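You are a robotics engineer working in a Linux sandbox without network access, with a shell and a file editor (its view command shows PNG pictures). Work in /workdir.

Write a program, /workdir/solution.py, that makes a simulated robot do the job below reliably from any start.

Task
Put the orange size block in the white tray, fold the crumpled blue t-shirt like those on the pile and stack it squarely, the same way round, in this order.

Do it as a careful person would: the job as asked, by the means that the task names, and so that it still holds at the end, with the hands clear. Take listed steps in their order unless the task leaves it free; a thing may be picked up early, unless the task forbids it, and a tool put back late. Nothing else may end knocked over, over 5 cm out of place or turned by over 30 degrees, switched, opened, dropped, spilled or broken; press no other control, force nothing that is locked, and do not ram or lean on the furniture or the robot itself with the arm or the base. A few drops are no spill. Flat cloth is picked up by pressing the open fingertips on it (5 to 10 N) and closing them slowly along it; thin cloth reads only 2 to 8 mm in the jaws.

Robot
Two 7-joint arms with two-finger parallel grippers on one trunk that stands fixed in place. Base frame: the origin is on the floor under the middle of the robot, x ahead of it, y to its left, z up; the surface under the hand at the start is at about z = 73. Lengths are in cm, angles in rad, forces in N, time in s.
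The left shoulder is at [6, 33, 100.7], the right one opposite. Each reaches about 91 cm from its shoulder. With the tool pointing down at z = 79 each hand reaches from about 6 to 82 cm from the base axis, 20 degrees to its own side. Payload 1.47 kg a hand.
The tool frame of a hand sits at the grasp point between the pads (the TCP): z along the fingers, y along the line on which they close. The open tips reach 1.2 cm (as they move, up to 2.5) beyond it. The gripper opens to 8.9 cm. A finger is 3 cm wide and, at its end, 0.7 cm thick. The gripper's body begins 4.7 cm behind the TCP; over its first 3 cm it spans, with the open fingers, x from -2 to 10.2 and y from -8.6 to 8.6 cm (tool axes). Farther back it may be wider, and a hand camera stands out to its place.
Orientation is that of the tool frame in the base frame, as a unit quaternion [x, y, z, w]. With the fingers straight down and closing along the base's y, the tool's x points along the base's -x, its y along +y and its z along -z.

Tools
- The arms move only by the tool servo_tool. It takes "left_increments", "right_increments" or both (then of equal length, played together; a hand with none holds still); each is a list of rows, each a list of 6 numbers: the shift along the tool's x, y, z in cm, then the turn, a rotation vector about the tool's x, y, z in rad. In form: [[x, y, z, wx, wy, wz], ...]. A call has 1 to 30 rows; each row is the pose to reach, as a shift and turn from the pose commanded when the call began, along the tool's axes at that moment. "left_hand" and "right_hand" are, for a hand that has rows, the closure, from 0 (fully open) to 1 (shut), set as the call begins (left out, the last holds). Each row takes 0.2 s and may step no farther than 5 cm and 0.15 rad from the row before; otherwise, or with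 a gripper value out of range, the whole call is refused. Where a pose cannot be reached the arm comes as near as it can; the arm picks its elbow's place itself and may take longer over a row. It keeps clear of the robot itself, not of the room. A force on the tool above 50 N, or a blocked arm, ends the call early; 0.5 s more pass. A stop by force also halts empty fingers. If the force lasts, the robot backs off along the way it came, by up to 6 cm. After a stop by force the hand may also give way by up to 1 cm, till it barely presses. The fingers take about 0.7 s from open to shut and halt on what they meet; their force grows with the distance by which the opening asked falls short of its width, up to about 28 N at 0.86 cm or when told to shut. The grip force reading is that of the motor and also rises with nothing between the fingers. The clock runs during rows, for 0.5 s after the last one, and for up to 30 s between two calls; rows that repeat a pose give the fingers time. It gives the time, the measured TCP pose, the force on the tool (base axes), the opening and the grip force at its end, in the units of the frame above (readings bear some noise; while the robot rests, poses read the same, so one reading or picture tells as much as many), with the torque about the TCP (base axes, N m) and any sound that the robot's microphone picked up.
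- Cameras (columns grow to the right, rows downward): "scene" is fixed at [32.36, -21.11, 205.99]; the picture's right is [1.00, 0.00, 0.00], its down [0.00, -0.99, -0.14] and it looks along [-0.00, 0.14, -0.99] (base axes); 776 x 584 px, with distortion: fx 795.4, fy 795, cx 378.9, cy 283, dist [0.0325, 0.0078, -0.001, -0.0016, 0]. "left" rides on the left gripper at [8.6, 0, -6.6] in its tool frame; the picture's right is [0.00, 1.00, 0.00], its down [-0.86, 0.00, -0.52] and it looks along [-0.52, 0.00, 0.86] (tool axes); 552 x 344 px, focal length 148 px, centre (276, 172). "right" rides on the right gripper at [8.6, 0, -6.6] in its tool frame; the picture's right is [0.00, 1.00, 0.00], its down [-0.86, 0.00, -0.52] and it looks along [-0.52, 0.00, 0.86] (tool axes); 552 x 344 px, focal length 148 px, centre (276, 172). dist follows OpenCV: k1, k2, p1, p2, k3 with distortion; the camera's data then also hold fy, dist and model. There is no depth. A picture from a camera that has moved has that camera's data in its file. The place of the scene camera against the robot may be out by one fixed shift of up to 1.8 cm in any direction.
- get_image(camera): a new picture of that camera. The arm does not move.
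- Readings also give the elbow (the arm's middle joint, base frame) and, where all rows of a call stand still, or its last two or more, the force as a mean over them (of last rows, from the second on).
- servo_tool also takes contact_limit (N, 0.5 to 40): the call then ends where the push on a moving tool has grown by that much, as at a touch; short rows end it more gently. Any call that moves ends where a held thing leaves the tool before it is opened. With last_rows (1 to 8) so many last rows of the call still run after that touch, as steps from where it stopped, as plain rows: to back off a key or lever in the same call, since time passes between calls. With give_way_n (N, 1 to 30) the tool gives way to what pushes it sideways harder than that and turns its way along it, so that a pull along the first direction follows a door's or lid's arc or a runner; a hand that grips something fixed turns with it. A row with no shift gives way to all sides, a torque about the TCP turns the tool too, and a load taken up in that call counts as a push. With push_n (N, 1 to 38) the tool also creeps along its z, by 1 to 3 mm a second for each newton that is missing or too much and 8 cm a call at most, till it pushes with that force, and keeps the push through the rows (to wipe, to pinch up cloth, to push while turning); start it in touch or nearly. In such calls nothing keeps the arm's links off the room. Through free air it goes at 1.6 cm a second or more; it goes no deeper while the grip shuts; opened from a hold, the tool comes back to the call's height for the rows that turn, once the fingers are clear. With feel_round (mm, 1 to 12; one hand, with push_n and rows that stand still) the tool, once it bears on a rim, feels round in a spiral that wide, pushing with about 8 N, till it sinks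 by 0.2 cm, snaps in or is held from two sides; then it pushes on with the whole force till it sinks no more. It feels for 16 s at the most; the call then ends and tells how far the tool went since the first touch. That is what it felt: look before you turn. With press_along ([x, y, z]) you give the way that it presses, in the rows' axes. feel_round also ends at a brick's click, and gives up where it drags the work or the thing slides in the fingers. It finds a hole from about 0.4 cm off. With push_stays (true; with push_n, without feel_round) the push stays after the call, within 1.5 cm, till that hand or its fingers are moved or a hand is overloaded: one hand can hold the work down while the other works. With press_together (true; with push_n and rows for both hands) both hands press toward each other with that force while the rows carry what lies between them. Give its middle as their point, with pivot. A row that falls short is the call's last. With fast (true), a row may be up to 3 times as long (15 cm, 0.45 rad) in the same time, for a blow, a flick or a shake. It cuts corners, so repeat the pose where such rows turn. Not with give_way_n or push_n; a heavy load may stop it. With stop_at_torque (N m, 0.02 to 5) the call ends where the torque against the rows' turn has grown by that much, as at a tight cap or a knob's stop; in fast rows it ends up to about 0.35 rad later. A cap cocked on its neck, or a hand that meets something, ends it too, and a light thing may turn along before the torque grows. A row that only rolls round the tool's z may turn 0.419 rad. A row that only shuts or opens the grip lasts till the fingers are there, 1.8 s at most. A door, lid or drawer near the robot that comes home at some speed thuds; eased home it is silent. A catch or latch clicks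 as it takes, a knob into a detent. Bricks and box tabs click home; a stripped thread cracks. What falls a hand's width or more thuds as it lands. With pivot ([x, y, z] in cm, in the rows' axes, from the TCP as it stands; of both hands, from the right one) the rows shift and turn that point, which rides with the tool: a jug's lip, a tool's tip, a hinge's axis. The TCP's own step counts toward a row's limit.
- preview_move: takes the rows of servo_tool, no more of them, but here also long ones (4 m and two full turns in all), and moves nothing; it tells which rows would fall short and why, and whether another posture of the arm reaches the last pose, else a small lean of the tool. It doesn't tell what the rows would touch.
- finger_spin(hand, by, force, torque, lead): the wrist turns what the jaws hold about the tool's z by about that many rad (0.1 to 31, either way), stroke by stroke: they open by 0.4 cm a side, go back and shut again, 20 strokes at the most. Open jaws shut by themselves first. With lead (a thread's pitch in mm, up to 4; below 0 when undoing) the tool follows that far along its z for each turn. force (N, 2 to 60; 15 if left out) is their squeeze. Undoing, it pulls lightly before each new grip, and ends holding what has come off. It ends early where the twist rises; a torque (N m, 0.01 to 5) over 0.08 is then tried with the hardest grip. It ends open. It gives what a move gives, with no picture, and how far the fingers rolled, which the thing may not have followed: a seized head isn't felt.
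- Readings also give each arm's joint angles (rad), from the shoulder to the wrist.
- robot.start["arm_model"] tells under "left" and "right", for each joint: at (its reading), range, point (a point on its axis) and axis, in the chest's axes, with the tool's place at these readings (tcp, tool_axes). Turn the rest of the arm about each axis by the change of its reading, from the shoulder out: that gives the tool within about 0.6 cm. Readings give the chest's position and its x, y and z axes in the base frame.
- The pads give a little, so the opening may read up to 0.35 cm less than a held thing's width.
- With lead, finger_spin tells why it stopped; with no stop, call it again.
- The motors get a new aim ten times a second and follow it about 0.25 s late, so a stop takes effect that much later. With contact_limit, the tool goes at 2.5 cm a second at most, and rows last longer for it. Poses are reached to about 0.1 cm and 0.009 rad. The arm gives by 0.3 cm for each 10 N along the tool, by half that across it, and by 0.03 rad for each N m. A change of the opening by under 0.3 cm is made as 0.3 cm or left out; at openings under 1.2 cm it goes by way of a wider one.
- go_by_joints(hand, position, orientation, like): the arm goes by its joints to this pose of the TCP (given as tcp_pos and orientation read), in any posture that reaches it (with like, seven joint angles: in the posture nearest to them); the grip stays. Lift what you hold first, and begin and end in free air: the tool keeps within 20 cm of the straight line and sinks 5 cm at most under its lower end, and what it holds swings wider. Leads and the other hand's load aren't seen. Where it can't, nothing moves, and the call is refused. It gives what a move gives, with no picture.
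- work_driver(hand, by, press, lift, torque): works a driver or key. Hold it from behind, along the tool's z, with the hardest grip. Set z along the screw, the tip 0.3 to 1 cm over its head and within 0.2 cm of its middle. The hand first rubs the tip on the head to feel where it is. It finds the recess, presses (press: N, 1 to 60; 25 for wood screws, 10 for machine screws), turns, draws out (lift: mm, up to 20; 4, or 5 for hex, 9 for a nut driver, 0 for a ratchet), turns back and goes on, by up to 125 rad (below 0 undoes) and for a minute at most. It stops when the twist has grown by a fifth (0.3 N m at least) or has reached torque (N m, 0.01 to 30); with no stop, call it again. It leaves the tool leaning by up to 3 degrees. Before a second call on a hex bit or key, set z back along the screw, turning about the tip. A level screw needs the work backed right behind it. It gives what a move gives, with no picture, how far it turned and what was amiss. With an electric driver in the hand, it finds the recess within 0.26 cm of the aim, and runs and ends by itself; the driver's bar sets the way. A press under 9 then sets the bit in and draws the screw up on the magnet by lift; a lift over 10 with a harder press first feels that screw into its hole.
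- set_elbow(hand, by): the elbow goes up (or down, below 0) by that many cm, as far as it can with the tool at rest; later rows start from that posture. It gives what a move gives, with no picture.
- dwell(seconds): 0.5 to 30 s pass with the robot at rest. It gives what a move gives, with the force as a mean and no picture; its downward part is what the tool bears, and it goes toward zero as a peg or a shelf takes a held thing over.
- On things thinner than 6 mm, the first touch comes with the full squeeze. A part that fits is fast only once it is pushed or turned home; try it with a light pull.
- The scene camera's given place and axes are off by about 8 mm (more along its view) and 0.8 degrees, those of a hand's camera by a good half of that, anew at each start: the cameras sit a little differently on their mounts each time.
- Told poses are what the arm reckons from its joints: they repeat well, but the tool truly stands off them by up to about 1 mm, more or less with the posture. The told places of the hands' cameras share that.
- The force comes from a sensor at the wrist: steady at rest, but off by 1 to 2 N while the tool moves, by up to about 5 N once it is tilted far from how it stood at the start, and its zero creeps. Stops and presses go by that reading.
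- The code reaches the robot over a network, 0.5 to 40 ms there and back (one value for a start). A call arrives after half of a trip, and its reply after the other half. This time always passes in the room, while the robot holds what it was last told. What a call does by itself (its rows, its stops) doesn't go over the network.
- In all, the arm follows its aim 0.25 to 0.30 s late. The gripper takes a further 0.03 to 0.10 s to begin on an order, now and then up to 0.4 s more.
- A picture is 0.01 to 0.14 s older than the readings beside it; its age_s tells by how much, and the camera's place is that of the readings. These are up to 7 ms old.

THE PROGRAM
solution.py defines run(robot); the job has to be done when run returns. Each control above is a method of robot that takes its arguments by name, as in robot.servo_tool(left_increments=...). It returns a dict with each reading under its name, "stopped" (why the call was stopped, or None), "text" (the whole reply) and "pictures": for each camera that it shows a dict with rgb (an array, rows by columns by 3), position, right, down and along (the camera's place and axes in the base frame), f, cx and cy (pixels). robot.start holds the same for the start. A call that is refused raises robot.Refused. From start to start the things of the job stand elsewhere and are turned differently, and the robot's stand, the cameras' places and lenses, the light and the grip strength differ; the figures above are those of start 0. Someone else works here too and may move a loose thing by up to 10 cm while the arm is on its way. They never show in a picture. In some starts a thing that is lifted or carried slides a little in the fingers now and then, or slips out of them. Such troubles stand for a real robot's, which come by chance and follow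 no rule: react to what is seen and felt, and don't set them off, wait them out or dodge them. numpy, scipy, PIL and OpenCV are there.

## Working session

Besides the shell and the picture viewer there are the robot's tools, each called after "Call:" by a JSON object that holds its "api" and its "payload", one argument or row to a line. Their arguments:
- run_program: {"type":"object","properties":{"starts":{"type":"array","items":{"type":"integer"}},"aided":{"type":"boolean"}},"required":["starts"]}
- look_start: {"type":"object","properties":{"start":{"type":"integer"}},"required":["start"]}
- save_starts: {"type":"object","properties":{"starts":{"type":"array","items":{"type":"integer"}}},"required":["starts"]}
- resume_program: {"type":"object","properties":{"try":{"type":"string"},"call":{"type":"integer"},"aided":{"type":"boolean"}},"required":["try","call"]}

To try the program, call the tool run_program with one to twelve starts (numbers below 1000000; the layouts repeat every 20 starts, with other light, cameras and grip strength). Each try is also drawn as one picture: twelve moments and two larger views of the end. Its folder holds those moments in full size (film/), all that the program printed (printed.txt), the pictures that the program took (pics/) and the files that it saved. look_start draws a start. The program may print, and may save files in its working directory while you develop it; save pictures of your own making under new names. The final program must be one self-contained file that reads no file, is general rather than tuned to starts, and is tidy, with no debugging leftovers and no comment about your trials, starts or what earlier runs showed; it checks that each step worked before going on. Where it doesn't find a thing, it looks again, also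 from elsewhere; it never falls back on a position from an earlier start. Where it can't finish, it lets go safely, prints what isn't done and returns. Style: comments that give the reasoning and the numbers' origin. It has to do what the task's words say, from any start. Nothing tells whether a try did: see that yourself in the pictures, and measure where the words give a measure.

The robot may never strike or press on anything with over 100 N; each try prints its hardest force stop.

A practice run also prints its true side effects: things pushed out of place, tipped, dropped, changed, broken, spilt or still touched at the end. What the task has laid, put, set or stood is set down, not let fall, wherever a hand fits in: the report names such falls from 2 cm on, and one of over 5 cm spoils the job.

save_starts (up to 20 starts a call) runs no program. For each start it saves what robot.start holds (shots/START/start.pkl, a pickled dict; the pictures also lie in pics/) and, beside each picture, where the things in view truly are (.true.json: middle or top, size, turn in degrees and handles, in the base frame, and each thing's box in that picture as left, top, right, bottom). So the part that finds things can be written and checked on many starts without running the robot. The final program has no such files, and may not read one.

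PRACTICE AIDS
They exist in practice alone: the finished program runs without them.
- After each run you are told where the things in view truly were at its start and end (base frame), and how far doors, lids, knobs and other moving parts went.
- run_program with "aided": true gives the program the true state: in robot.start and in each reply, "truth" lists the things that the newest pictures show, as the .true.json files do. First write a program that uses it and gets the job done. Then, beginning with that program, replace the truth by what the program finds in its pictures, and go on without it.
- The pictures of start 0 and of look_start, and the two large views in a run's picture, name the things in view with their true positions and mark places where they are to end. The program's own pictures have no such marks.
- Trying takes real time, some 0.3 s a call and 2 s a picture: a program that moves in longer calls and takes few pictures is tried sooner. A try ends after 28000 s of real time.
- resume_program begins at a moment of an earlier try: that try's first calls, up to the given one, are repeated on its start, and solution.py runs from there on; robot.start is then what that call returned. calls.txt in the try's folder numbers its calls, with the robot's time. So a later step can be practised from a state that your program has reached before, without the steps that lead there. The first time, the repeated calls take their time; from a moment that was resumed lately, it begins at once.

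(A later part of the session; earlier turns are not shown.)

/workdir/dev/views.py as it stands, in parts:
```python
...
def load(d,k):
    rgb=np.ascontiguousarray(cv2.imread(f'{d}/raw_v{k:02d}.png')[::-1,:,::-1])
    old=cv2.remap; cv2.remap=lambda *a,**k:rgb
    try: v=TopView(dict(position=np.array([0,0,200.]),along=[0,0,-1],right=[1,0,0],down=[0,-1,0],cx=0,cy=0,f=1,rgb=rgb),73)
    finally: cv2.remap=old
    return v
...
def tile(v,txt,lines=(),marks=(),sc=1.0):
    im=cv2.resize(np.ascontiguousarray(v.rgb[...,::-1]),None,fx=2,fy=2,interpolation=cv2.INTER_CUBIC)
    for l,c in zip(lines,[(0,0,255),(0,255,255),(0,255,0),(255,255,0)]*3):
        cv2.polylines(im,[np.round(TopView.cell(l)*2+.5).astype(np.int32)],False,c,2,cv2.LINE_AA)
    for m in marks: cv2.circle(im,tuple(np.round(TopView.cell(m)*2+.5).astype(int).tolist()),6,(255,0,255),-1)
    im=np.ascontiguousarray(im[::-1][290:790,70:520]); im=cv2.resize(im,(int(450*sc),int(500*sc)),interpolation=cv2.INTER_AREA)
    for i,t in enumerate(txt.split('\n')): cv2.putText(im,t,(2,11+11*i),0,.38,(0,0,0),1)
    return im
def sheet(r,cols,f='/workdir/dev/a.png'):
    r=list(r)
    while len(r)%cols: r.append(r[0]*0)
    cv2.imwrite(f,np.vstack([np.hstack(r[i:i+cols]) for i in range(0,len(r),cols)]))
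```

View /workdir/dev/a.png

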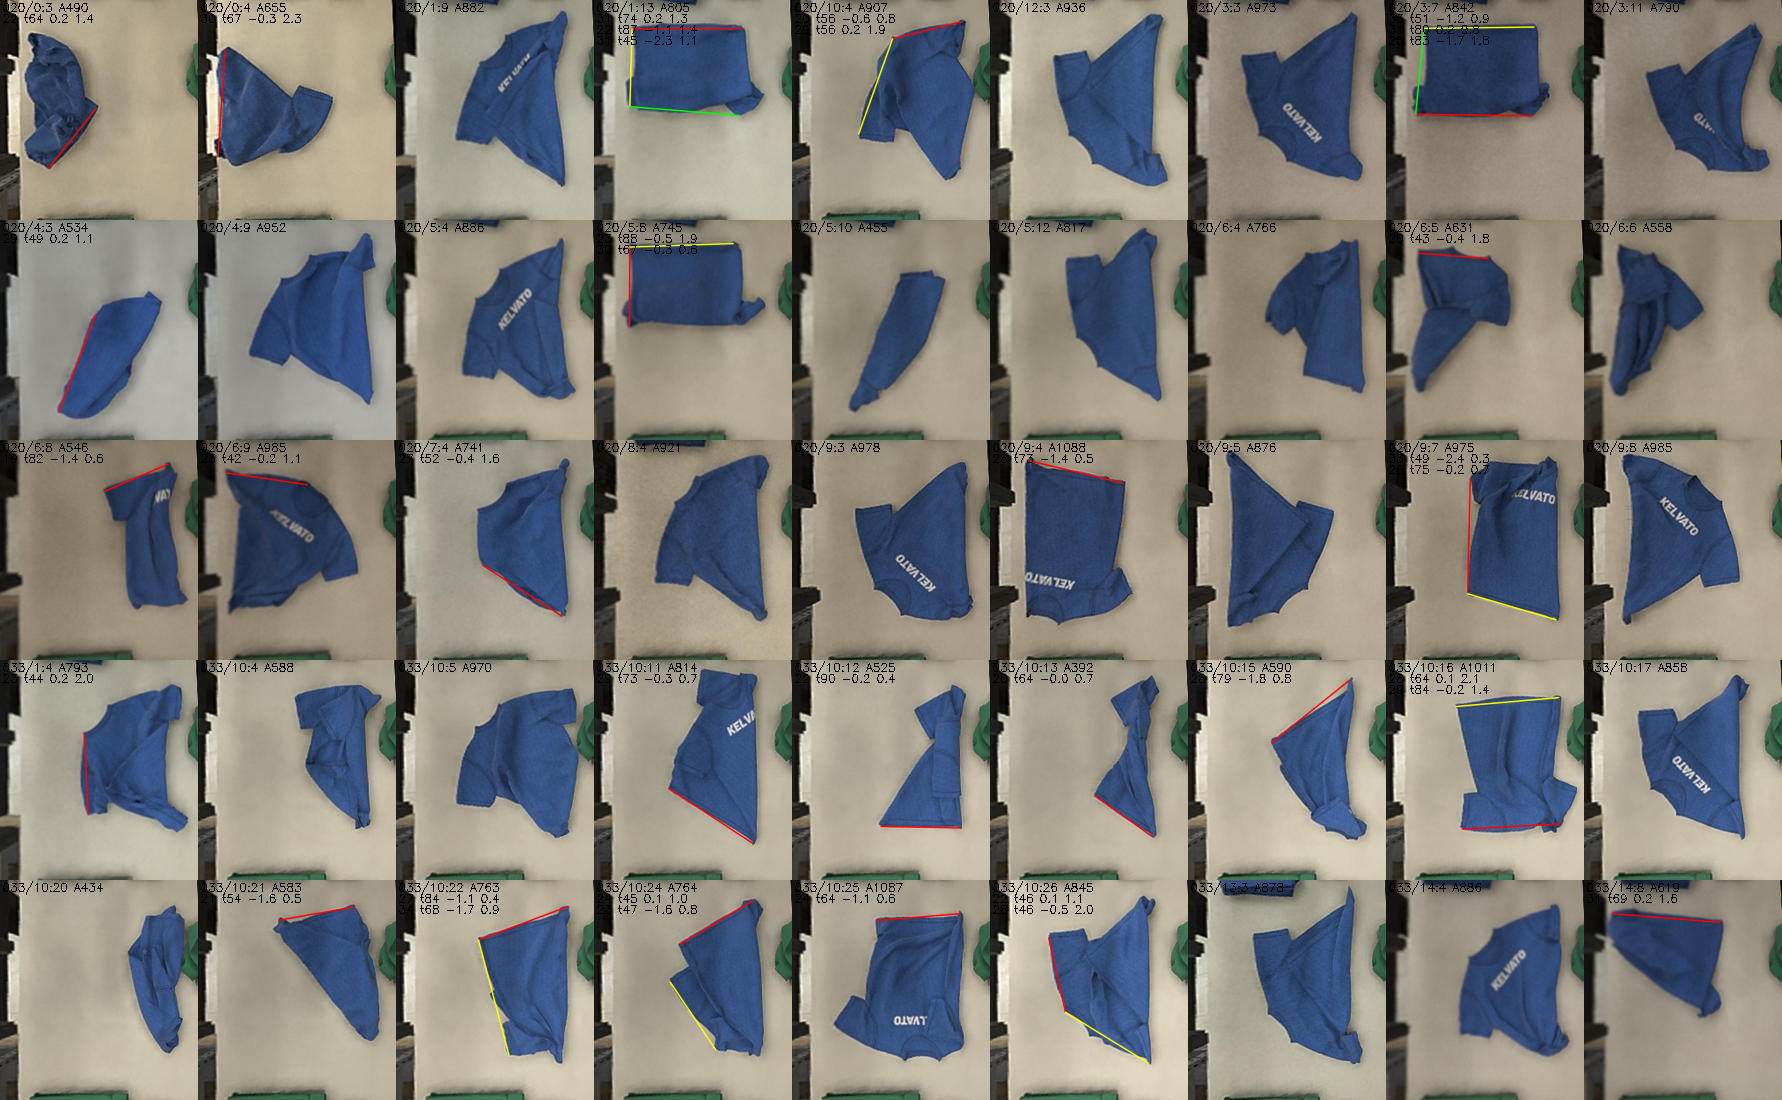

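View /workdir/dev/b.png

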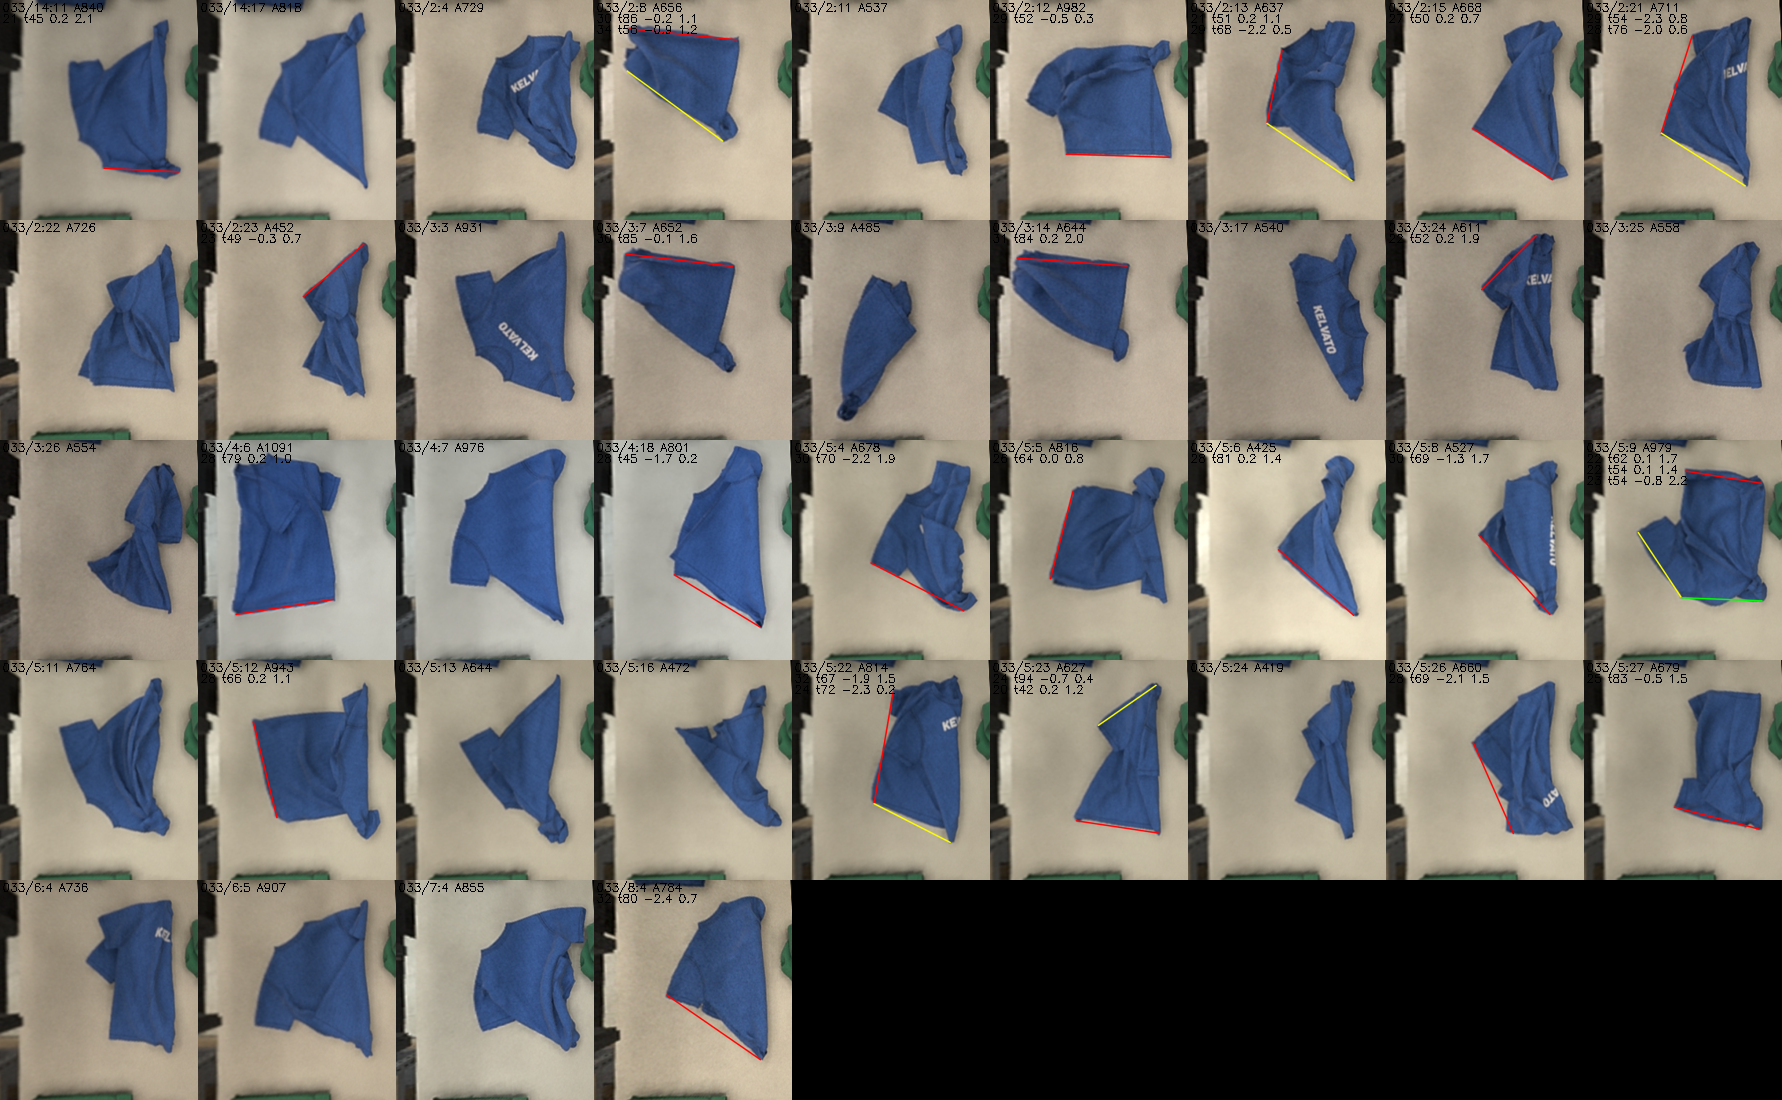

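```bash
cd /workdir; python3 - <<'EOF'
exec(open('/workdir/dev/views.py').read())
r=[]
for d,k in [('033_start2',8),('033_start3',7),('033_start3',14),('033_start14',8),('033_start2',7),('033_start3',6),('033_start3',13),('033_start14',7)]:
    v=load('/workdir/runs/'+d,k); im=tile(v,f'{d} {k}',sc=1.0); r.append(np.clip(im.astype(float)*1.5,0,255).astype(np.uint8))
sheet(r,4)
EOF
grep -n -A14 "quarter_turn" runs/033_start3/log.txt | cut -c1-330 | head -24
```

```text
68:## v06 t=150 call=65 real=1290 spread quarter_turn hem 0.17 ends 47.0 area 1085
69-  66 154.9 servo n=15 L [59.1, -17.66, 76.25] F=[0.1, -0.2, 0.4] g=3.47 j=[0.7, 1.1, 0.1, 1.0, -0.0, 0.9, -0.3] R [55.49, -46.51, 76.14] F=[-0.1, -0.5, 0.1] g=3.44 j=[-0.2, 0.5, -0.0, 2.1, 0.0, 0.6, 1.4]  
70-  67 156.1 servo n=3 push_n L [59.18, -17.83, 75.92] F=[-0.2, 0.5, 5.5] g=3.53 j=[0.7, 1.1, 0.1, 1.0, 0.0, 0.9, -0.3] R [55.52, -46.55, 75.69] F=[-1.1, -0.1, 5.3] g=3.47 j=[-0.2, 0.5, -0.0, 2.1, 0.0, 0.6, 1.4]  
71-  68 161.8 servo n=2 push_n L [59.09, -18.03, 75.95] F=[-1.8, -0.2, 7.4] g=0.43 j=[0.7, 1.1, 0.1, 1.0, -0.0, 0.9, -0.3] R [55.62, -46.63, 75.69] F=[0.0, -0.5, 5.8] g=0.32 j=[-0.2, 0.5, -0.0, 2.1, 0.0, 0.6, 1.4]  
72-  69 166.2 servo n=15 L [33.8, -16.33, 121.6] F=[0.5, -0.6, 0.0] g=0.43 j=[1.0, 0.2, 0.1, 1.1, -0.0, 1.6, 0.3] R [54.52, -37.1, 121.54] F=[-0.4, 0.3, -0.1] g=0.32 j=[-0.1, 0.2, 0.0, 1.0, -0.0, 1.9, 0.7]  
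73-  70 170.6 servo n=18 L [29.89, -10.53, 76.7] F=[0.4, -0.1, 0.5] g=0.43 j=[1.1, 0.4, -0.0, 2.1, 0.0, 0.6, 0.9] R [58.05, -15.57, 76.59] F=[-0.2, -0.6, 0.6] g=0.32 j=[0.1, 0.6, 0.2, 1.9, -0.2, 0.7, 0.6]  
74-  71 172.6 servo n=1 L [29.89, -10.53, 76.7] F=[-0.1, 0.1, 0.3] g=3.92 j=[1.1, 0.4, -0.0, 2.1, 0.0, 0.6, 0.9] R [58.02, -15.57, 76.7] F=[0.0, -0.3, 0.2] g=4.0 j=[0.1, 0.6, 0.2, 1.9, -0.2, 0.7, 0.6]  
75-  72 175.5 servo n=12 L [37.95, 28.13, 103.44] F=[-0.1, -0.1, 0.1] g=3.92 j=[0.7, -0.6, -0.4, 2.3, -0.2, 1.4, 0.2] R [51.92, -31.06, 112.95] F=[0.3, 0.1, 0.1] g=4.0 j=[-0.1, -0.0, 0.1, 1.6, 0.0, 1.6, -0.0]  
76-    truth {'own_corners': [[58.5, -13.8, 73.2], [29.3, -8.1, 73.2], [32.0, -13.1, 73.5], [58.0, -42.0, 74.6]], 'neck': [41.3, -24.9, 73.2], 'lies_open': 0.45, 'top_z': 78.4}
77-## v07 t=176 call=73 real=1504 spread streak hem 0.56 ends 44.5 area 652
78-  74 178.4 servo n=10 R [56.66, -43.02, 76.65] F=[-0.3, -0.1, 0.0] g=4.0 j=[-0.2, 0.5, -0.0, 2.1, 0.0, 0.6, 0.8]  
79-  75 179.6 servo n=3 push_n R [56.61, -43.0, 75.92] F=[-0.2, -0.2, 1.8] g=4.0 j=[-0.2, 0.5, -0.0, 2.1, 0.0, 0.6, 0.8]  
80-  76 180.7 servo n=3 push_n R [56.77, -42.95, 75.76] F=[-0.2, 0.3, 5.7] g=4.03 j=[-0.2, 0.5, -0.0, 2.1, 0.0, 0.6, 0.7]  
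81-  77 182.1 servo n=2 push_n R [56.91, -42.89, 75.83] F=[-0.3, 1.0, 8.1] g=0.32 j=[-0.2, 0.5, -0.0, 2.1, 0.0, 0.6, 0.8]  
82-  78 188.7 servo n=30 R [41.8, -42.58, 88.91] F=[0.2, 0.3, -0.3] g=0.32 j=[-0.2, -0.2, -0.1, 2.5, -0.0, 0.9, -0.6]  
--
136:## v13 t=314 call=125 real=2758 spread quarter_turn hem 0.28 ends 48.5 area 1171
137-  126 318.5 servo n=14 L [58.86, -15.73, 76.31] F=[0.0, 0.0, 0.4] g=3.47 j=[0.6, 1.1, 0.2, 1.0, -0.1, 1.0, -0.2] R [58.98, -44.16, 76.16] F=[-0.2, -0.1, -0.5] g=3.53 j=[-0.2, 0.5, 0.0, 1.9, -0.0, 0.7, 1.4]  
138-  127 319.7 servo n=3 push_n L [58.95, -15.8, 75.82] F=[-0.6, 0.8, 5.1] g=3.53 j=[0.7, 1.1, 0.2, 1.0, -0.1, 1.0, -0.2] R [59.06, -44.18, 75.63] F=[-1.6, 0.9, 6.7] g=3.56 j=[-0.2, 0.6, 0.0, 1.9, -0.0, 0.6, 1.4]  
139-  128 325.4 servo n=2 push_n L [59.0, -15.92, 75.85] F=[-1.2, 0.0, 7.2] g=0.32 j=[0.6, 1.1, 0.2, 1.0, -0.1, 1.0, -0.2] R [59.11, -44.19, 75.67] F=[-1.7, 0.6, 7.6] g=0.43 j=[-0.2, 0.6, 0.0, 1.9, -0.0, 0.6, 1.4]  
140-  129 329.0 servo n=15 L [33.67, -16.68, 121.52] F=[0.8, -0.7, -0.5] g=0.32 j=[0.9, 0.3, 0.2, 1.1, -0.1, 1.6, 0.3] R [54.18, -37.05, 121.45] F=[-1.0, 0.2, -1.4] g=0.4 j=[-0.2, 0.2, 0.1, 1.1, -0.0, 1.9, 0.7]  
141-  130 333.8 servo n=17 L [30.2, -10.72, 76.72] F=[0.7, -0.3, 0.5] g=0.32 j=[0.9, 0.4, 0.1, 2.1, -0.1, 0.6, 1.0] R [58.09, -15.3, 76.9] F=[-0.9, -0.5, -0.4] g=0.4 j=[0.1, 0.6, 0.3, 1.9, -0.2, 0.7, 0.7]  
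142-  131 335.2 servo n=1 L [30.11, -10.64, 76.73] F=[0.1, -0.1, 0.3] g=4.03 j=[0.9, 0.4, 0.1, 2.1, -0.1, 0.6, 1.0] R [58.09, -15.3, 76.9] F=[-0.5, -0.4, -0.3] g=4.0 j=[0.1, 0.6, 0.3, 1.9, -0.2, 0.7, 0.7]  
143-  132 338.3 servo n=12 L [37.96, 28.05, 103.38] F=[0.0, -0.1, 0.3] g=4.03 j=[0.6, -0.6, -0.3, 2.3, -0.2, 1.4, 0.2] R [52.12, -31.05, 113.07] F=[-0.4, -0.4, -0.5] g=4.0 j=[-0.2, -0.0, 0.2, 1.6, 0.0, 1.6, -0.0]  
```

View /workdir/dev/a.png

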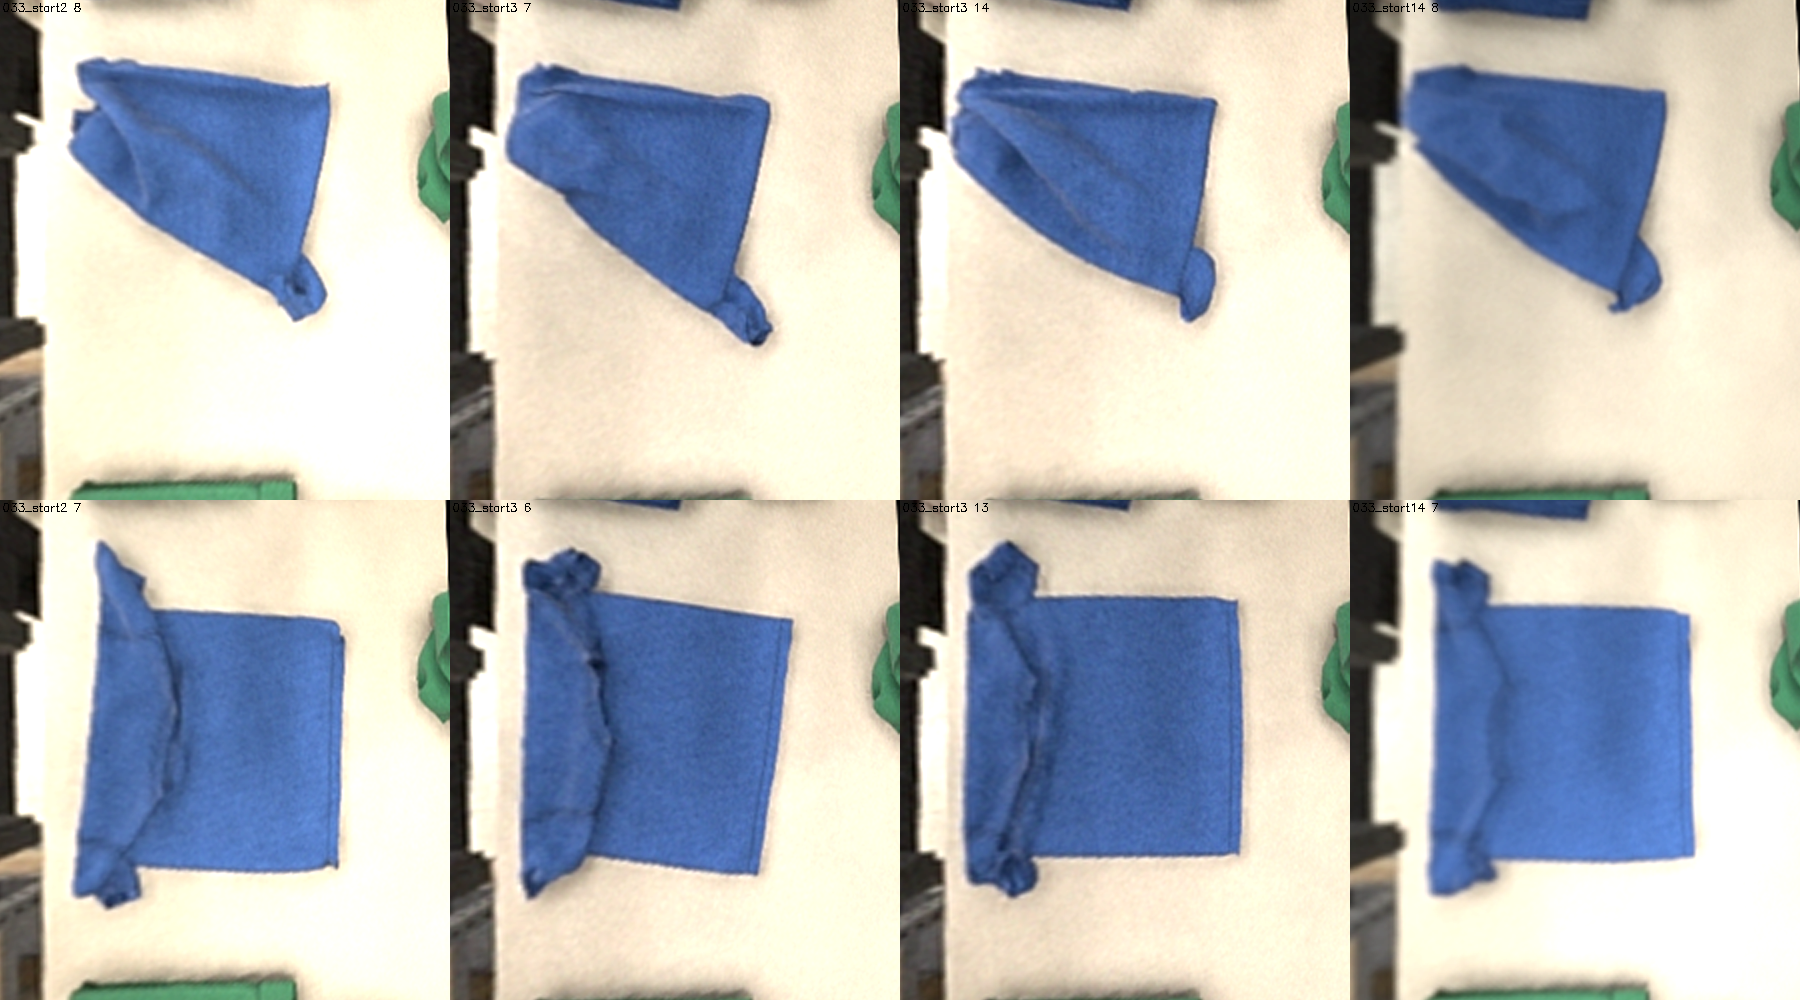

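```bash
cd /workdir; for s in 0 1 3 4 6 7 8 13 14; do echo "== $s"; grep -E "^## .*(edge|track|result|pile )" runs/033_start$s/log.txt | sed -E 's/t=[0-9]+ call=[0-9]+ real=[0-9]+//' | cut -c1-150; done; echo; grep -E "^## .*(edge|track|result|pile )" runs/032_start*/log.txt | cut -c1-200
```

```text
== 0
## v00  pile [51.6, 10.1] -179.37 0.53 [11.9, -0.1]
## v06  track [68.8, -29.4] -178.75 0.36
## v07  track [70.5, -17.0] 179.05 0.23
##   edge -1 [9.5, 9.7, 9.7, 9.6, 9.3, 9.1, 9.0, 8.9, 8.6, 8.1, 7.8, 7.5]
## v08  pile [51.6, 10.1] -178.97 0.56 [11.8, 0.0]
## v09  track [70.4, -18.9] 178.94 0.35
##   edge -1 [10.2, 10.6, 10.6, 10.5, 10.5, 10.2, 10.1, 10.1, 9.8, 9.7, 9.4, 9.1]
##   edge 1 [9.9, 9.7, 9.7, 9.5, 9.3, 9.3, 9.4, 9.4, 9.5, 9.5, 9.6, 9.9]
## v10  result 0.93 24.39 -11.06 11.17 [12.3, -0.1]
== 1
## v00  pile [51.0, 6.5] 179.07 0.58 [11.8, 0.0]
## v07  track [69.3, -29.7] -178.72 0.37
## v08  track [70.6, -16.9] 179.13 0.34
##   edge -1 [8.7, 8.9, 8.6, 8.4, 8.0, 7.7, 7.5, 7.4, 7.3, 7.5, 7.5, 7.5]
## v09  pile [51.1, 6.4] 178.88 0.60 [11.9, -0.0]
## v10  track [70.2, -18.5] 179.28 0.30
##   edge -1 [9.7, 10.0, 9.9, 9.6, 8.8, 8.8, 8.5, 8.2, 8.1, 8.3, 8.3, 8.5]
##   edge 1 [10.7, 10.3, 10.1, 9.6, 9.2, 9.0, 8.8, 8.8, 8.9, 8.7, 9.0, 9.0]
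## v11  result 0.49 23.72 -10.11 11.62 [11.7, 0.0]
== 3
## v00  pile [51.2, 7.1] 177.69 0.69 [11.9, -0.1]
## v20  track [69.0, -31.1] 178.90 0.43
## v21  track [69.8, -17.1] 178.20 0.25
##   edge -1 [8.5, 8.7, 8.4, 8.0, 7.9, 7.5, 7.5, 7.4, 7.3, 7.0, 6.6, 6.3]
== 4
## v00  pile [51.9, 9.0] -179.80 0.48 [11.8, 0.1]
## v10  track [69.8, -30.3] 179.93 0.19
## v11  track [70.1, -16.8] 179.33 0.18
##   edge -1 [9.8, 9.8, 9.5, 9.2, 9.0, 8.9, 8.6, 8.4, 8.3, 8.5, 8.5, 8.5]
## v12  pile [52.0, 8.9] -179.67 0.51 [11.9, -0.0]
## v13  track [69.7, -18.5] 177.38 0.16
##   edge -1 [10.3, 10.5, 10.5, 10.2, 10.2, 10.1, 10.1, 10.1, 10.0, 9.8, 9.5, 9.4]
##   edge 1 [9.7, 9.7, 9.8, 9.6, 9.6, 9.6, 9.4, 9.2, 9.0, 9.0, 8.8, 8.8]
## v14  result 0.81 24.00 -10.78 12.13 [11.6, 0.4]
## v23  track [69.4, -29.1] -179.10 0.37
## v24  track [70.0, -16.5] -179.77 0.18
##   edge -1 [10.1, 10.1, 9.8, 9.4, 9.2, 9.2, 8.9, 8.9, 8.7, 8.7, 8.5, 8.7]
## v25  pile [52.0, 8.9] -179.74 0.49 [11.9, -0.0]
## v26  track [69.7, -18.2] 179.52 0.08
##   edge -1 [11.6, 11.1, 11.0, 10.7, 10.4, 10.2, 10.0, 10.0, 9.7, 9.7, 9.7, 9.5]
##   edge 1 [11.6, 11.4, 10.4, 10.1, 9.8, 9.8, 9.8, 9.5, 9.5, 9.5, 9.3, 9.2]
## v27  result 1.02 23.73 -11.60 12.38 [12.0, -0.1]
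== 6
## v00  pile [50.8, 8.9] -177.46 0.71 [11.9, 0.0]
## v08  track [68.7, -30.2] -179.28 0.38
## v09  track [69.6, -17.3] 178.43 0.21
##   edge -1 [10.3, 10.4, 10.1, 9.8, 9.4, 9.1, 8.8, 8.7, 8.6, 8.5, 8.4, 8.1]
## v10  pile [50.8, 8.9] -177.61 0.73 [11.9, 0.0]
## v11  track [69.2, -19.2] 178.24 0.14
##   edge -1 [11.1, 11.3, 11.0, 10.9, 10.6, 10.5, 10.4, 10.3, 10.0, 9.9, 9.8, 9.5]
##   edge 1 [9.4, 9.4, 9.2, 9.1, 8.9, 8.8, 8.6, 8.5, 8.5, 8.4, 9.7, 10.8]
## v12  result 0.00 23.97 -11.00 11.26 [11.0, 0.2]
== 7
## v00  pile [51.4, 8.6] 178.05 0.71 [11.9, -0.1]
## v07  track [68.9, -31.2] 178.84 0.47
## v08  track [70.1, -16.4] -179.59 0.26
##   edge -1 [8.3, 8.6, 8.4, 8.2, 7.9, 7.9, 8.2, 8.0, 8.0, 8.0, 8.0, 8.1]
## v09  pile [51.4, 8.7] 178.33 0.78 [11.9, -0.1]
## v10  track [69.6, -18.4] 178.71 0.23
##   edge -1 [9.6, 9.8, 9.8, 9.9, 9.9, 9.7, 9.7, 9.5, 9.5, 9.3, 9.0, 8.8]
##   edge 1 [10.4, 10.4, 10.4, 10.1, 9.9, 9.6, 9.6, 9.5, 9.3, 9.5, 9.5, 9.7]
## v11  result 0.28 24.34 -9.32 11.53 [11.5, -0.0]
== 8
## v00  pile [52.5, 6.7] -176.14 0.73 [11.9, -0.0]
## v09  track [68.1, -29.8] -179.28 0.56
## v10  track [70.5, -16.7] 179.75 0.34
##   edge -1 [9.0, 9.3, 9.0, 8.5, 8.2, 8.2, 8.2, 8.2, 8.2, 7.8, 7.7, 7.4]
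## v11  pile [52.4, 6.8] -175.98 0.75 [11.9, -0.0]
## v12  track [70.4, -18.7] 178.02 0.45
##   edge -1 [10.1, 10.6, 10.5, 10.0, 10.0, 10.0, 10.2, 10.1, 10.0, 9.7, 9.4, 8.9]
##   edge 1 [9.9, 9.4, 9.0, 8.5, 7.5, 7.0, 7.5, 7.8, 8.0, 8.3, 8.3, 8.3]
## v13  result 0.25 24.00 -9.75 11.22 [12.1, 0.3]
== 13
## v00  pile [51.2, 4.2] -176.22 0.74 [11.9, -0.1]
## v06  track [69.6, -31.2] 179.24 0.27
## v07  track [70.1, -19.2] 179.19 0.22
##   edge -1 [9.2, 9.2, 9.4, 9.1, 8.6, 8.5, 8.5, 8.2, 7.9, 7.9, 7.8, 7.8]
## v08  pile [51.2, 4.2] -176.33 0.74 [11.8, -0.1]
## v09  track [69.7, -21.4] 179.48 0.16
##   edge -1 [10.7, 10.6, 10.6, 10.3, 10.0, 10.0, 9.7, 9.4, 9.3, 9.3, 9.0, 8.7]
##   edge 1 [10.3, 10.1, 10.1, 9.9, 9.8, 9.8, 9.6, 9.4, 9.4, 9.2, 9.2, 8.8]
## v10  result 0.56 24.38 -10.74 11.01 [11.7, 0.1]
== 14
## v00  pile [51.2, 6.4] -178.95 0.91 [12.0, -0.1]
## v14  track [68.6, -30.4] -179.81 0.64
## v20  track [68.0, -30.1] -179.96 0.66
## v25  track [67.7, -30.0] -179.69 0.55
## v26  track [69.8, -17.3] 178.28 0.22
##   edge -1 [8.7, 8.9, 8.8, 8.5, 8.3, 8.3, 7.9, 7.8, 7.7, 7.6, 7.8, 8.4]
## v27  pile [51.1, 6.5] -178.69 0.92 [11.9, -0.0]
## v28  track [69.4, -19.7] 177.67 0.22
##   edge -1 [10.1, 10.7, 10.7, 10.6, 10.3, 10.2, 10.1, 9.8, 9.7, 9.8, 10.4, 10.6]
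##   edge 1 [9.6, 9.2, 9.0, 8.6, 8.3, 8.4, 8.4, 8.5, 8.6, 8.5, 8.6, 8.7]
## v29  result 0.53 23.77 -12.47 11.94 [11.5, 0.4]

## v02 t=280 call=20 real=282 track [69.2, -29.2] -178.30 0.20
## v03 t=303 call=27 real=426 track [70.2, -16.8] -179.43 0.19
## v04 t=324 call=35 real=505 pile [52.8, 10.0] -177.93 0.58
## v05 t=328 call=37 real=510 track [69.7, -18.9] 177.30 0.25
## v06 t=353 call=54 real=664 pile [52.2, 9.1] 178.84 0.88
```

```bash
cd /workdir; cat dev/zoom.py; python3 dev/zoom.py 4 1.0 033/0:6,7,9,10 033/7:7,8,10,11 033/8:9,10,12,13
```

```text
import sys,glob,cv2,numpy as np,re
# zoom.py cols scale run/start:tags ... : enlarged crops of the raw top views with 5 cm ticks
cols,sc=int(sys.argv[1]),float(sys.argv[2]); r=[]
for a in sys.argv[3:]:
    d,tags=a.split(':'); d=glob.glob(f'/workdir/runs/{d.replace("/","_start")}')[0]
    L={m[0]:m[1] for m in re.findall(r'## (v\d+) t=\S+ call=\S+ real=\S+ (.*)',open(d+'/log.txt').read())}
    for t in tags.split(','):
        for k in (range(int(t.split('-')[0]),int(t.split('-')[1])+1) if '-' in t else [int(t)]):
            im=cv2.imread(f'{d}/raw_v{k:02d}.png')
            if im is None: continue
            w=L.get(f'v{k:02d}','').split()
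            x0,y1,n=(20,28,160) if w and w[0] in('pile','result') else (22,-1,216)
            c0=int((x0-10)*4); r0=440-int((y1+75)*4); im=im[r0:r0+n,c0:c0+n]; S=int(400*sc); im=cv2.resize(im,(S,S),interpolation=cv2.INTER_CUBIC)
            im=np.clip((im/255.)**.75*255,0,255).astype(np.uint8); q=S/n*4
            for x in range(25,80,5):
                for y in range(-60,30,5): cv2.circle(im,(int((x-x0)*q),int((y1-y)*q)),1+(x%10==0 and y%10==0),(0,0,255),-1)
            cv2.putText(im,f'{a.split(":")[0]}:{k} '+' '.join(w[1:2] if w and w[0]=='spread' else w[:1]),(2,11),0,.42,(0,0,0),1); r.append(im)
while len(r)%cols: r.append(r[0]*0)
cv2.imwrite('/workdir/dev/a.png',np.vstack([np.hstack(r[i:i+cols]) for i in range(0,len(r),cols)]))
```

View /workdir/dev/a.png

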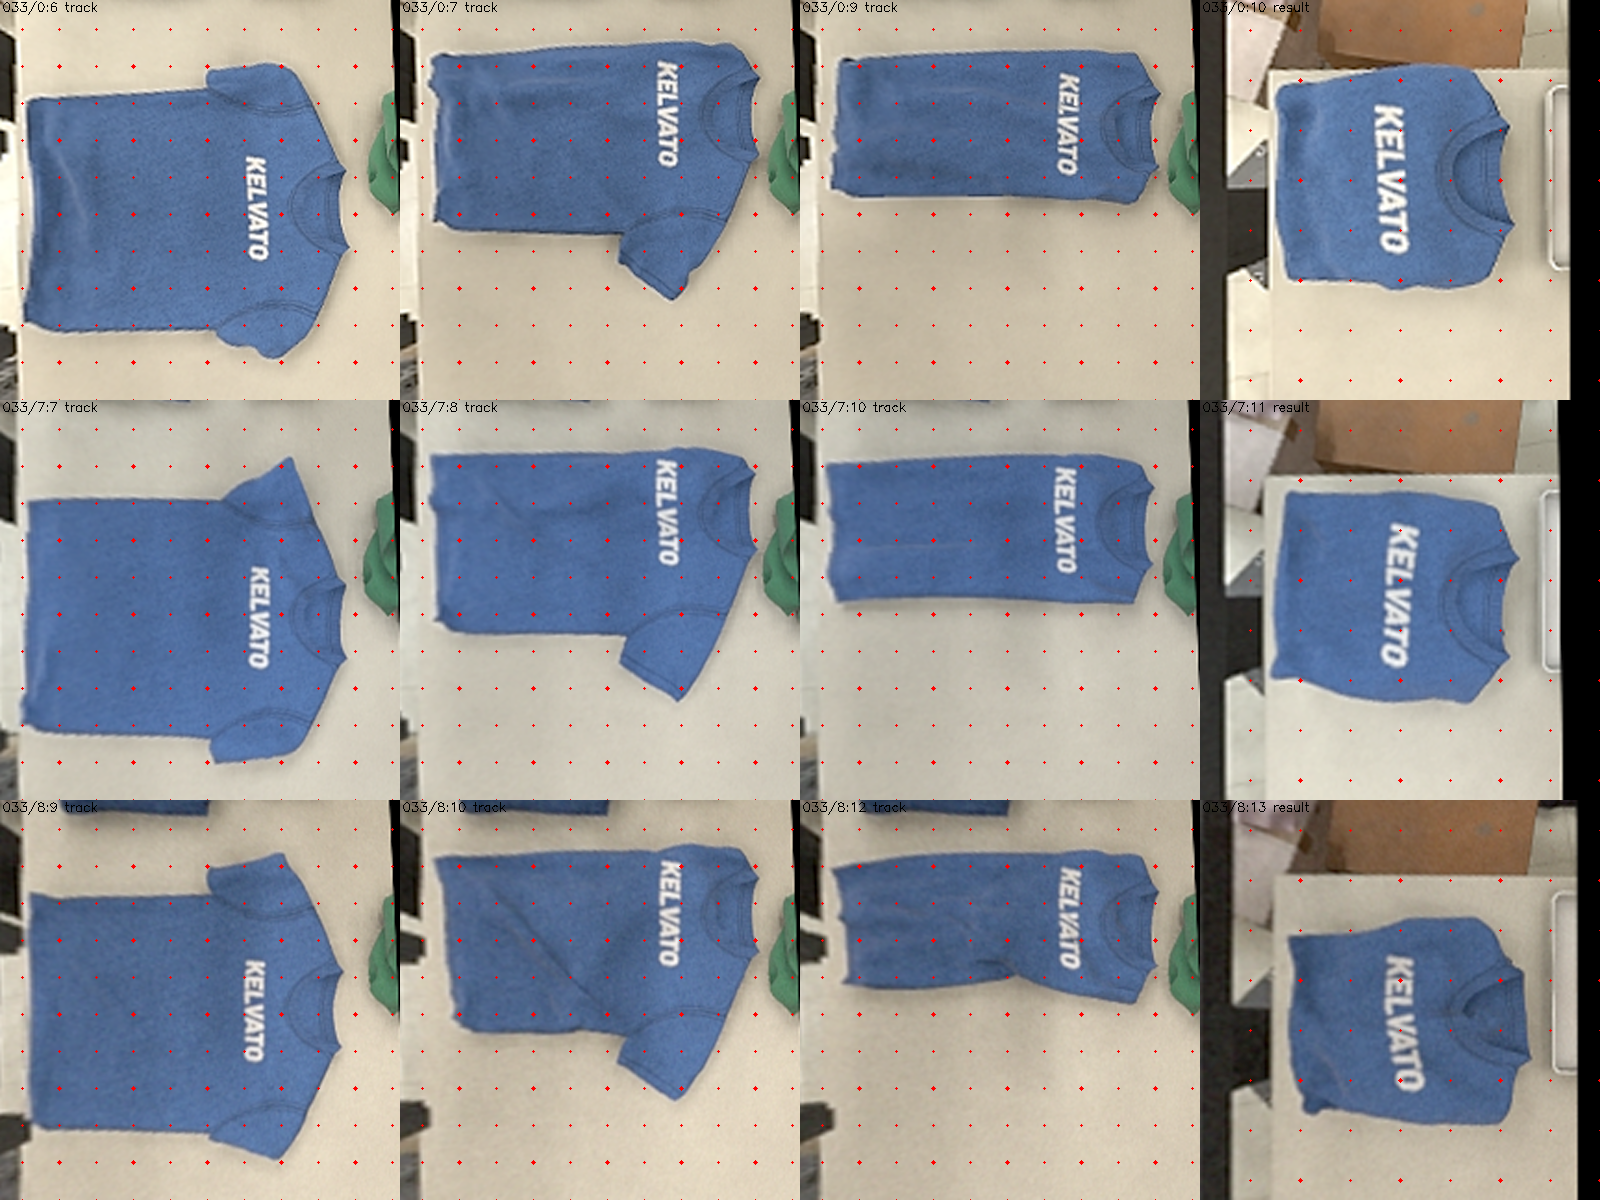

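```bash
cd /workdir; head -32 runs/033_start5/log.txt | cut -c1-260; ls runs/033_start5 | grep -v "v[0-9]"; for s in 0 1 2 3 4 6 7 8 10 13 14; do head -4 runs/033_start$s/log.txt | tail -2| cut -c1-100; done
```

```text
  2 3.6 servo n=12 L [35.79, 7.15, 88.72] F=[-0.3, -0.1, 0.1] g=6.49 j=[0.5, -0.1, 0.2, 2.4, 0.0, 0.8, -0.9]  
  4 5.2 servo n=5 L [35.07, 6.72, 80.3] F=[0.0, -0.2, 0.1] g=6.49 j=[0.5, 0.1, 0.3, 2.5, -0.0, 0.6, -0.8]  
  5 6.9 servo n=1 L [35.08, 6.75, 80.28] F=[-0.4, 0.4, 1.1] g=3.49 j=[0.5, 0.1, 0.3, 2.5, -0.0, 0.6, -0.8]  
  6 7.7 servo n=1 L [35.05, 6.73, 81.43] F=[0.0, -0.2, -0.3] g=3.49 j=[0.5, 0.0, 0.3, 2.5, -0.0, 0.6, -0.8]  
  7 10.1 servo n=8 L [60.37, 9.98, 81.64] F=[0.1, 0.0, 0.2] g=0.0 j=[0.3, 0.6, 0.1, 1.7, -0.1, 0.9, -1.1] STOP stopped in row 8 (left hand): the held thing left the tool; the commanded pose is now the measured one 
##  t=10 call=7 real=19 SETBACK stopped in row 8 (left hand): the held thing left the tool; the commanded pose is now the measured one
  8 11.5 servo n=1 L [60.35, 9.98, 81.64] F=[0.2, 0.0, 0.2] g=6.51 j=[0.3, 0.6, 0.1, 1.7, -0.1, 0.9, -1.1]  
  9 12.6 servo n=2 L [60.34, 9.99, 87.71] F=[0.1, -0.1, -0.1] g=6.51 j=[0.3, 0.5, 0.2, 1.7, -0.1, 1.0, -1.1]  
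  10 15.1 servo n=9 L [35.53, 12.34, 107.44] F=[0.2, 0.0, 0.3] g=6.51 j=[0.3, -0.4, 0.2, 2.1, 0.1, 1.4, -2.1]  
  12 19.2 go_by n=0 R [52.04, -30.97, 112.99] F=[-0.1, -0.6, -0.1] g=8.88 j=[-0.2, -0.0, 0.2, 1.6, 0.0, 1.6, -0.0]  
  13 23.8 servo n=20 L [38.01, 27.99, 103.45] F=[0.1, -0.3, 0.1] g=6.51 j=[-0.3, -0.6, 0.3, 2.3, 0.2, 1.3, -0.2]  
  14 26.9 servo n=9 R [36.14, 3.96, 109.38] F=[0.1, -0.1, 0.0] g=8.88 j=[0.2, 0.0, 0.7, 1.7, 0.0, 1.5, 0.9]  
    truth {'own_corners': [[47.1, -38.5, 73.1], [45.2, -33.6, 73.2], [46.8, -22.9, 73.1], [53.5, -38.0, 73.1]], 'neck': [48.3, -30.7, 77.3], 'lies_open': 0.2, 'top_z': 83.9}
## v00 t=27 call=16 real=45 pile [51.4, 6.4] 177.17 0.84 [12.0, -0.2]
  17 30.4 servo n=10 R [52.01, -30.78, 113.19] F=[0.0, -0.2, 0.1] g=8.88 j=[-0.2, -0.0, 0.2, 1.6, 0.0, 1.6, -0.0]  
    truth {'own_corners': [[47.1, -38.5, 73.1], [45.2, -33.6, 73.2], [46.8, -22.9, 73.1], [53.5, -38.0, 73.1]], 'neck': [48.3, -30.7, 77.3], 'lies_open': 0.2, 'top_z': 83.9}
## v01 t=30 call=18 real=50 spread streak hem 4.40 ends 22.1 area 256
  19 33.7 servo n=9 R [55.95, -38.75, 76.63] F=[-0.1, 0.0, 1.4] g=3.99 j=[-0.2, 0.4, 0.1, 2.1, -0.1, 0.6, 0.5]  
  20 34.8 servo n=3 push_n R [56.0, -38.76, 76.17] F=[0.6, 0.1, 2.7] g=3.99 j=[-0.2, 0.4, 0.1, 2.1, -0.1, 0.6, 0.5]  
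  21 36.0 servo n=3 push_n R [56.01, -38.76, 76.0] F=[0.0, 0.1, 5.2] g=4.03 j=[-0.2, 0.4, 0.1, 2.1, -0.1, 0.6, 0.5]  
  22 37.8 servo n=2 push_n R [56.17, -38.7, 76.08] F=[0.9, 1.1, 7.0] g=0.92 j=[-0.2, 0.4, 0.1, 2.1, -0.1, 0.6, 0.5]  
  23 44.5 servo n=30 R [39.23, -47.78, 83.27] F=[0.0, 0.0, -0.4] g=0.84 j=[-0.3, -0.1, -0.1, 2.6, -0.0, 0.7, -0.8]  
  24 45.4 servo n=2 R [37.08, -53.07, 78.04] F=[0.3, 0.6, 1.0] g=0.84 j=[-0.4, 0.1, -0.2, 2.6, 0.0, 0.5, -0.9]  
  25 46.4 servo n=1 R [37.0, -53.01, 77.96] F=[0.2, 0.0, 0.4] g=4.03 j=[-0.4, 0.1, -0.2, 2.6, 0.0, 0.5, -0.9]  
  26 49.2 servo n=11 R [52.14, -31.06, 112.92] F=[0.3, -0.2, -0.3] g=4.03 j=[-0.2, -0.0, 0.2, 1.6, 0.0, 1.6, -0.0]  
    truth {'own_corners': [[42.5, -37.4, 74.8], [40.0, -38.1, 73.2], [33.9, -37.1, 73.1], [35.2, -50.8, 75.9]], 'neck': [25.0, -46.8, 73.7], 'lies_open': 0.25, 'top_z': 80.0}
## v02 t=49 call=27 real=422 spread streak hem 2.29 ends 28.5 area 360
  28 51.6 servo n=9 R [43.9, -39.11, 76.75] F=[0.0, 0.4, -0.1] g=4.03 j=[-0.2, 0.1, 0.0, 2.6, -0.0, 0.4, -1.1]  
  29 52.8 servo n=3 push_n R [43.91, -39.14, 75.98] F=[-0.5, -0.1, 2.9] g=4.03 j=[-0.2, 0.2, 0.0, 2.6, -0.0, 0.4, -1.1]  
  30 54.0 servo n=3 push_n R [43.99, -39.18, 75.88] F=[-1.1, -0.7, 6.1] g=4.07 j=[-0.2, 0.2, 0.0, 2.6, -0.0, 0.4, -1.1]  
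  31 55.9 servo n=2 push_n R [44.14, -39.16, 76.0] F=[0.6, -0.5, 7.3] g=0.84 j=[-0.2, 0.2, 0.0, 2.6, -0.0, 0.4, -1.1]  
  32 62.5 servo n=30 R [39.35, -47.74, 83.24] F=[0.5, 0.3, 0.1] g=0.8 j=[-0.3, -0.1, -0.1, 2.6, -0.0, 0.7, -0.8]  
calls.txt
film
film.png
log.txt
pics
printed.txt
solution.py
  5 7.2 servo n=1 L [35.29, 9.78, 80.29] F=[0.0, 0.0, 0.1] g=3.52 j=[0.5, -0.0, 0.2, 2.6, 0.0, 0.6, 
  6 8.0 servo n=1 L [35.28, 9.78, 81.56] F=[0.0, 0.0, -0.3] g=3.47 j=[0.5, -0.0, 0.2, 2.6, 0.0, 0.6,
  5 6.1 servo n=1 L [34.62, 7.26, 80.33] F=[0.1, 0.0, -0.1] g=3.52 j=[0.6, 0.0, 0.2, 2.6, 0.0, 0.6, 
  6 6.9 servo n=1 L [34.67, 7.28, 81.54] F=[0.0, 0.1, 0.2] g=3.52 j=[0.6, -0.0, 0.2, 2.5, 0.0, 0.6, 
  5 6.5 servo n=1 L [35.19, 6.99, 80.31] F=[-0.2, 0.0, 0.2] g=3.51 j=[0.3, 0.0, 0.4, 2.5, -0.0, 0.6,
  6 7.3 servo n=1 L [35.14, 6.92, 81.55] F=[-0.2, 0.0, -0.3] g=3.51 j=[0.3, 0.0, 0.4, 2.5, -0.0, 0.6
  5 6.4 servo n=1 L [34.95, 8.22, 80.31] F=[0.0, 0.0, 0.2] g=3.47 j=[0.4, 0.0, 0.3, 2.6, -0.0, 0.6, 
  6 7.2 servo n=1 L [35.02, 8.18, 81.46] F=[-0.2, -0.1, -0.3] g=3.47 j=[0.4, -0.0, 0.3, 2.6, -0.0, 0
  5 7.0 servo n=1 L [34.69, 8.68, 80.41] F=[-0.2, 0.2, -0.1] g=3.48 j=[0.5, -0.0, 0.2, 2.6, 0.0, 0.6
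  6 7.7 servo n=1 L [34.67, 8.7, 81.6] F=[-0.1, 0.1, -0.2] g=3.48 j=[0.5, -0.0, 0.2, 2.6, 0.0, 0.6, 
  5 6.6 servo n=1 L [34.24, 7.34, 80.32] F=[-0.3, 0.0, 0.3] g=3.52 j=[0.5, 0.0, 0.2, 2.6, -0.0, 0.6,
  6 7.3 servo n=1 L [34.24, 7.29, 81.55] F=[0.0, -0.1, -0.1] g=3.52 j=[0.5, -0.0, 0.2, 2.6, 0.0, 0.6
  5 6.2 servo n=1 L [35.68, 9.48, 80.32] F=[0.8, 0.0, 0.3] g=3.47 j=[0.4, 0.0, 0.3, 2.6, 0.0, 0.6, -
  6 6.9 servo n=1 L [35.72, 9.52, 81.56] F=[0.2, 0.1, -0.2] g=3.47 j=[0.4, -0.0, 0.3, 2.6, 0.0, 0.6,
  5 7.3 servo n=1 L [36.37, 5.67, 80.36] F=[0.1, 0.1, 0.3] g=3.48 j=[0.5, 0.1, 0.2, 2.5, -0.0, 0.6, 
  6 8.1 servo n=1 L [36.37, 5.68, 81.53] F=[-0.1, -0.7, 0.1] g=3.48 j=[0.5, 0.1, 0.2, 2.5, -0.0, 0.6
  5 7.0 servo n=1 L [35.53, 8.77, 80.33] F=[0.2, 0.3, 0.0] g=3.48 j=[0.4, 0.0, 0.3, 2.6, -0.0, 0.6, 
  6 7.8 servo n=1 L [35.49, 8.68, 81.45] F=[0.1, -0.2, -0.5] g=3.48 j=[0.4, -0.0, 0.3, 2.6, 0.0, 0.6
  5 7.3 servo n=1 L [35.64, 3.2, 80.31] F=[0.0, 0.2, -0.2] g=3.46 j=[0.5, 0.1, 0.3, 2.4, -0.1, 0.6, 
  6 8.0 servo n=1 L [35.6, 3.25, 81.5] F=[0.3, 0.2, -0.5] g=3.46 j=[0.5, 0.1, 0.3, 2.4, -0.0, 0.6, -
  5 6.6 servo n=1 L [35.16, 5.98, 80.37] F=[0.2, -0.4, 0.0] g=3.52 j=[0.5, 0.1, 0.3, 2.5, -0.0, 0.6,
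  6 7.4 servo n=1 L [35.13, 5.94, 81.53] F=[0.1, 0.0, -0.6] g=3.52 j=[0.5, 0.0, 0.3, 2.5, -0.0, 0.6,
```

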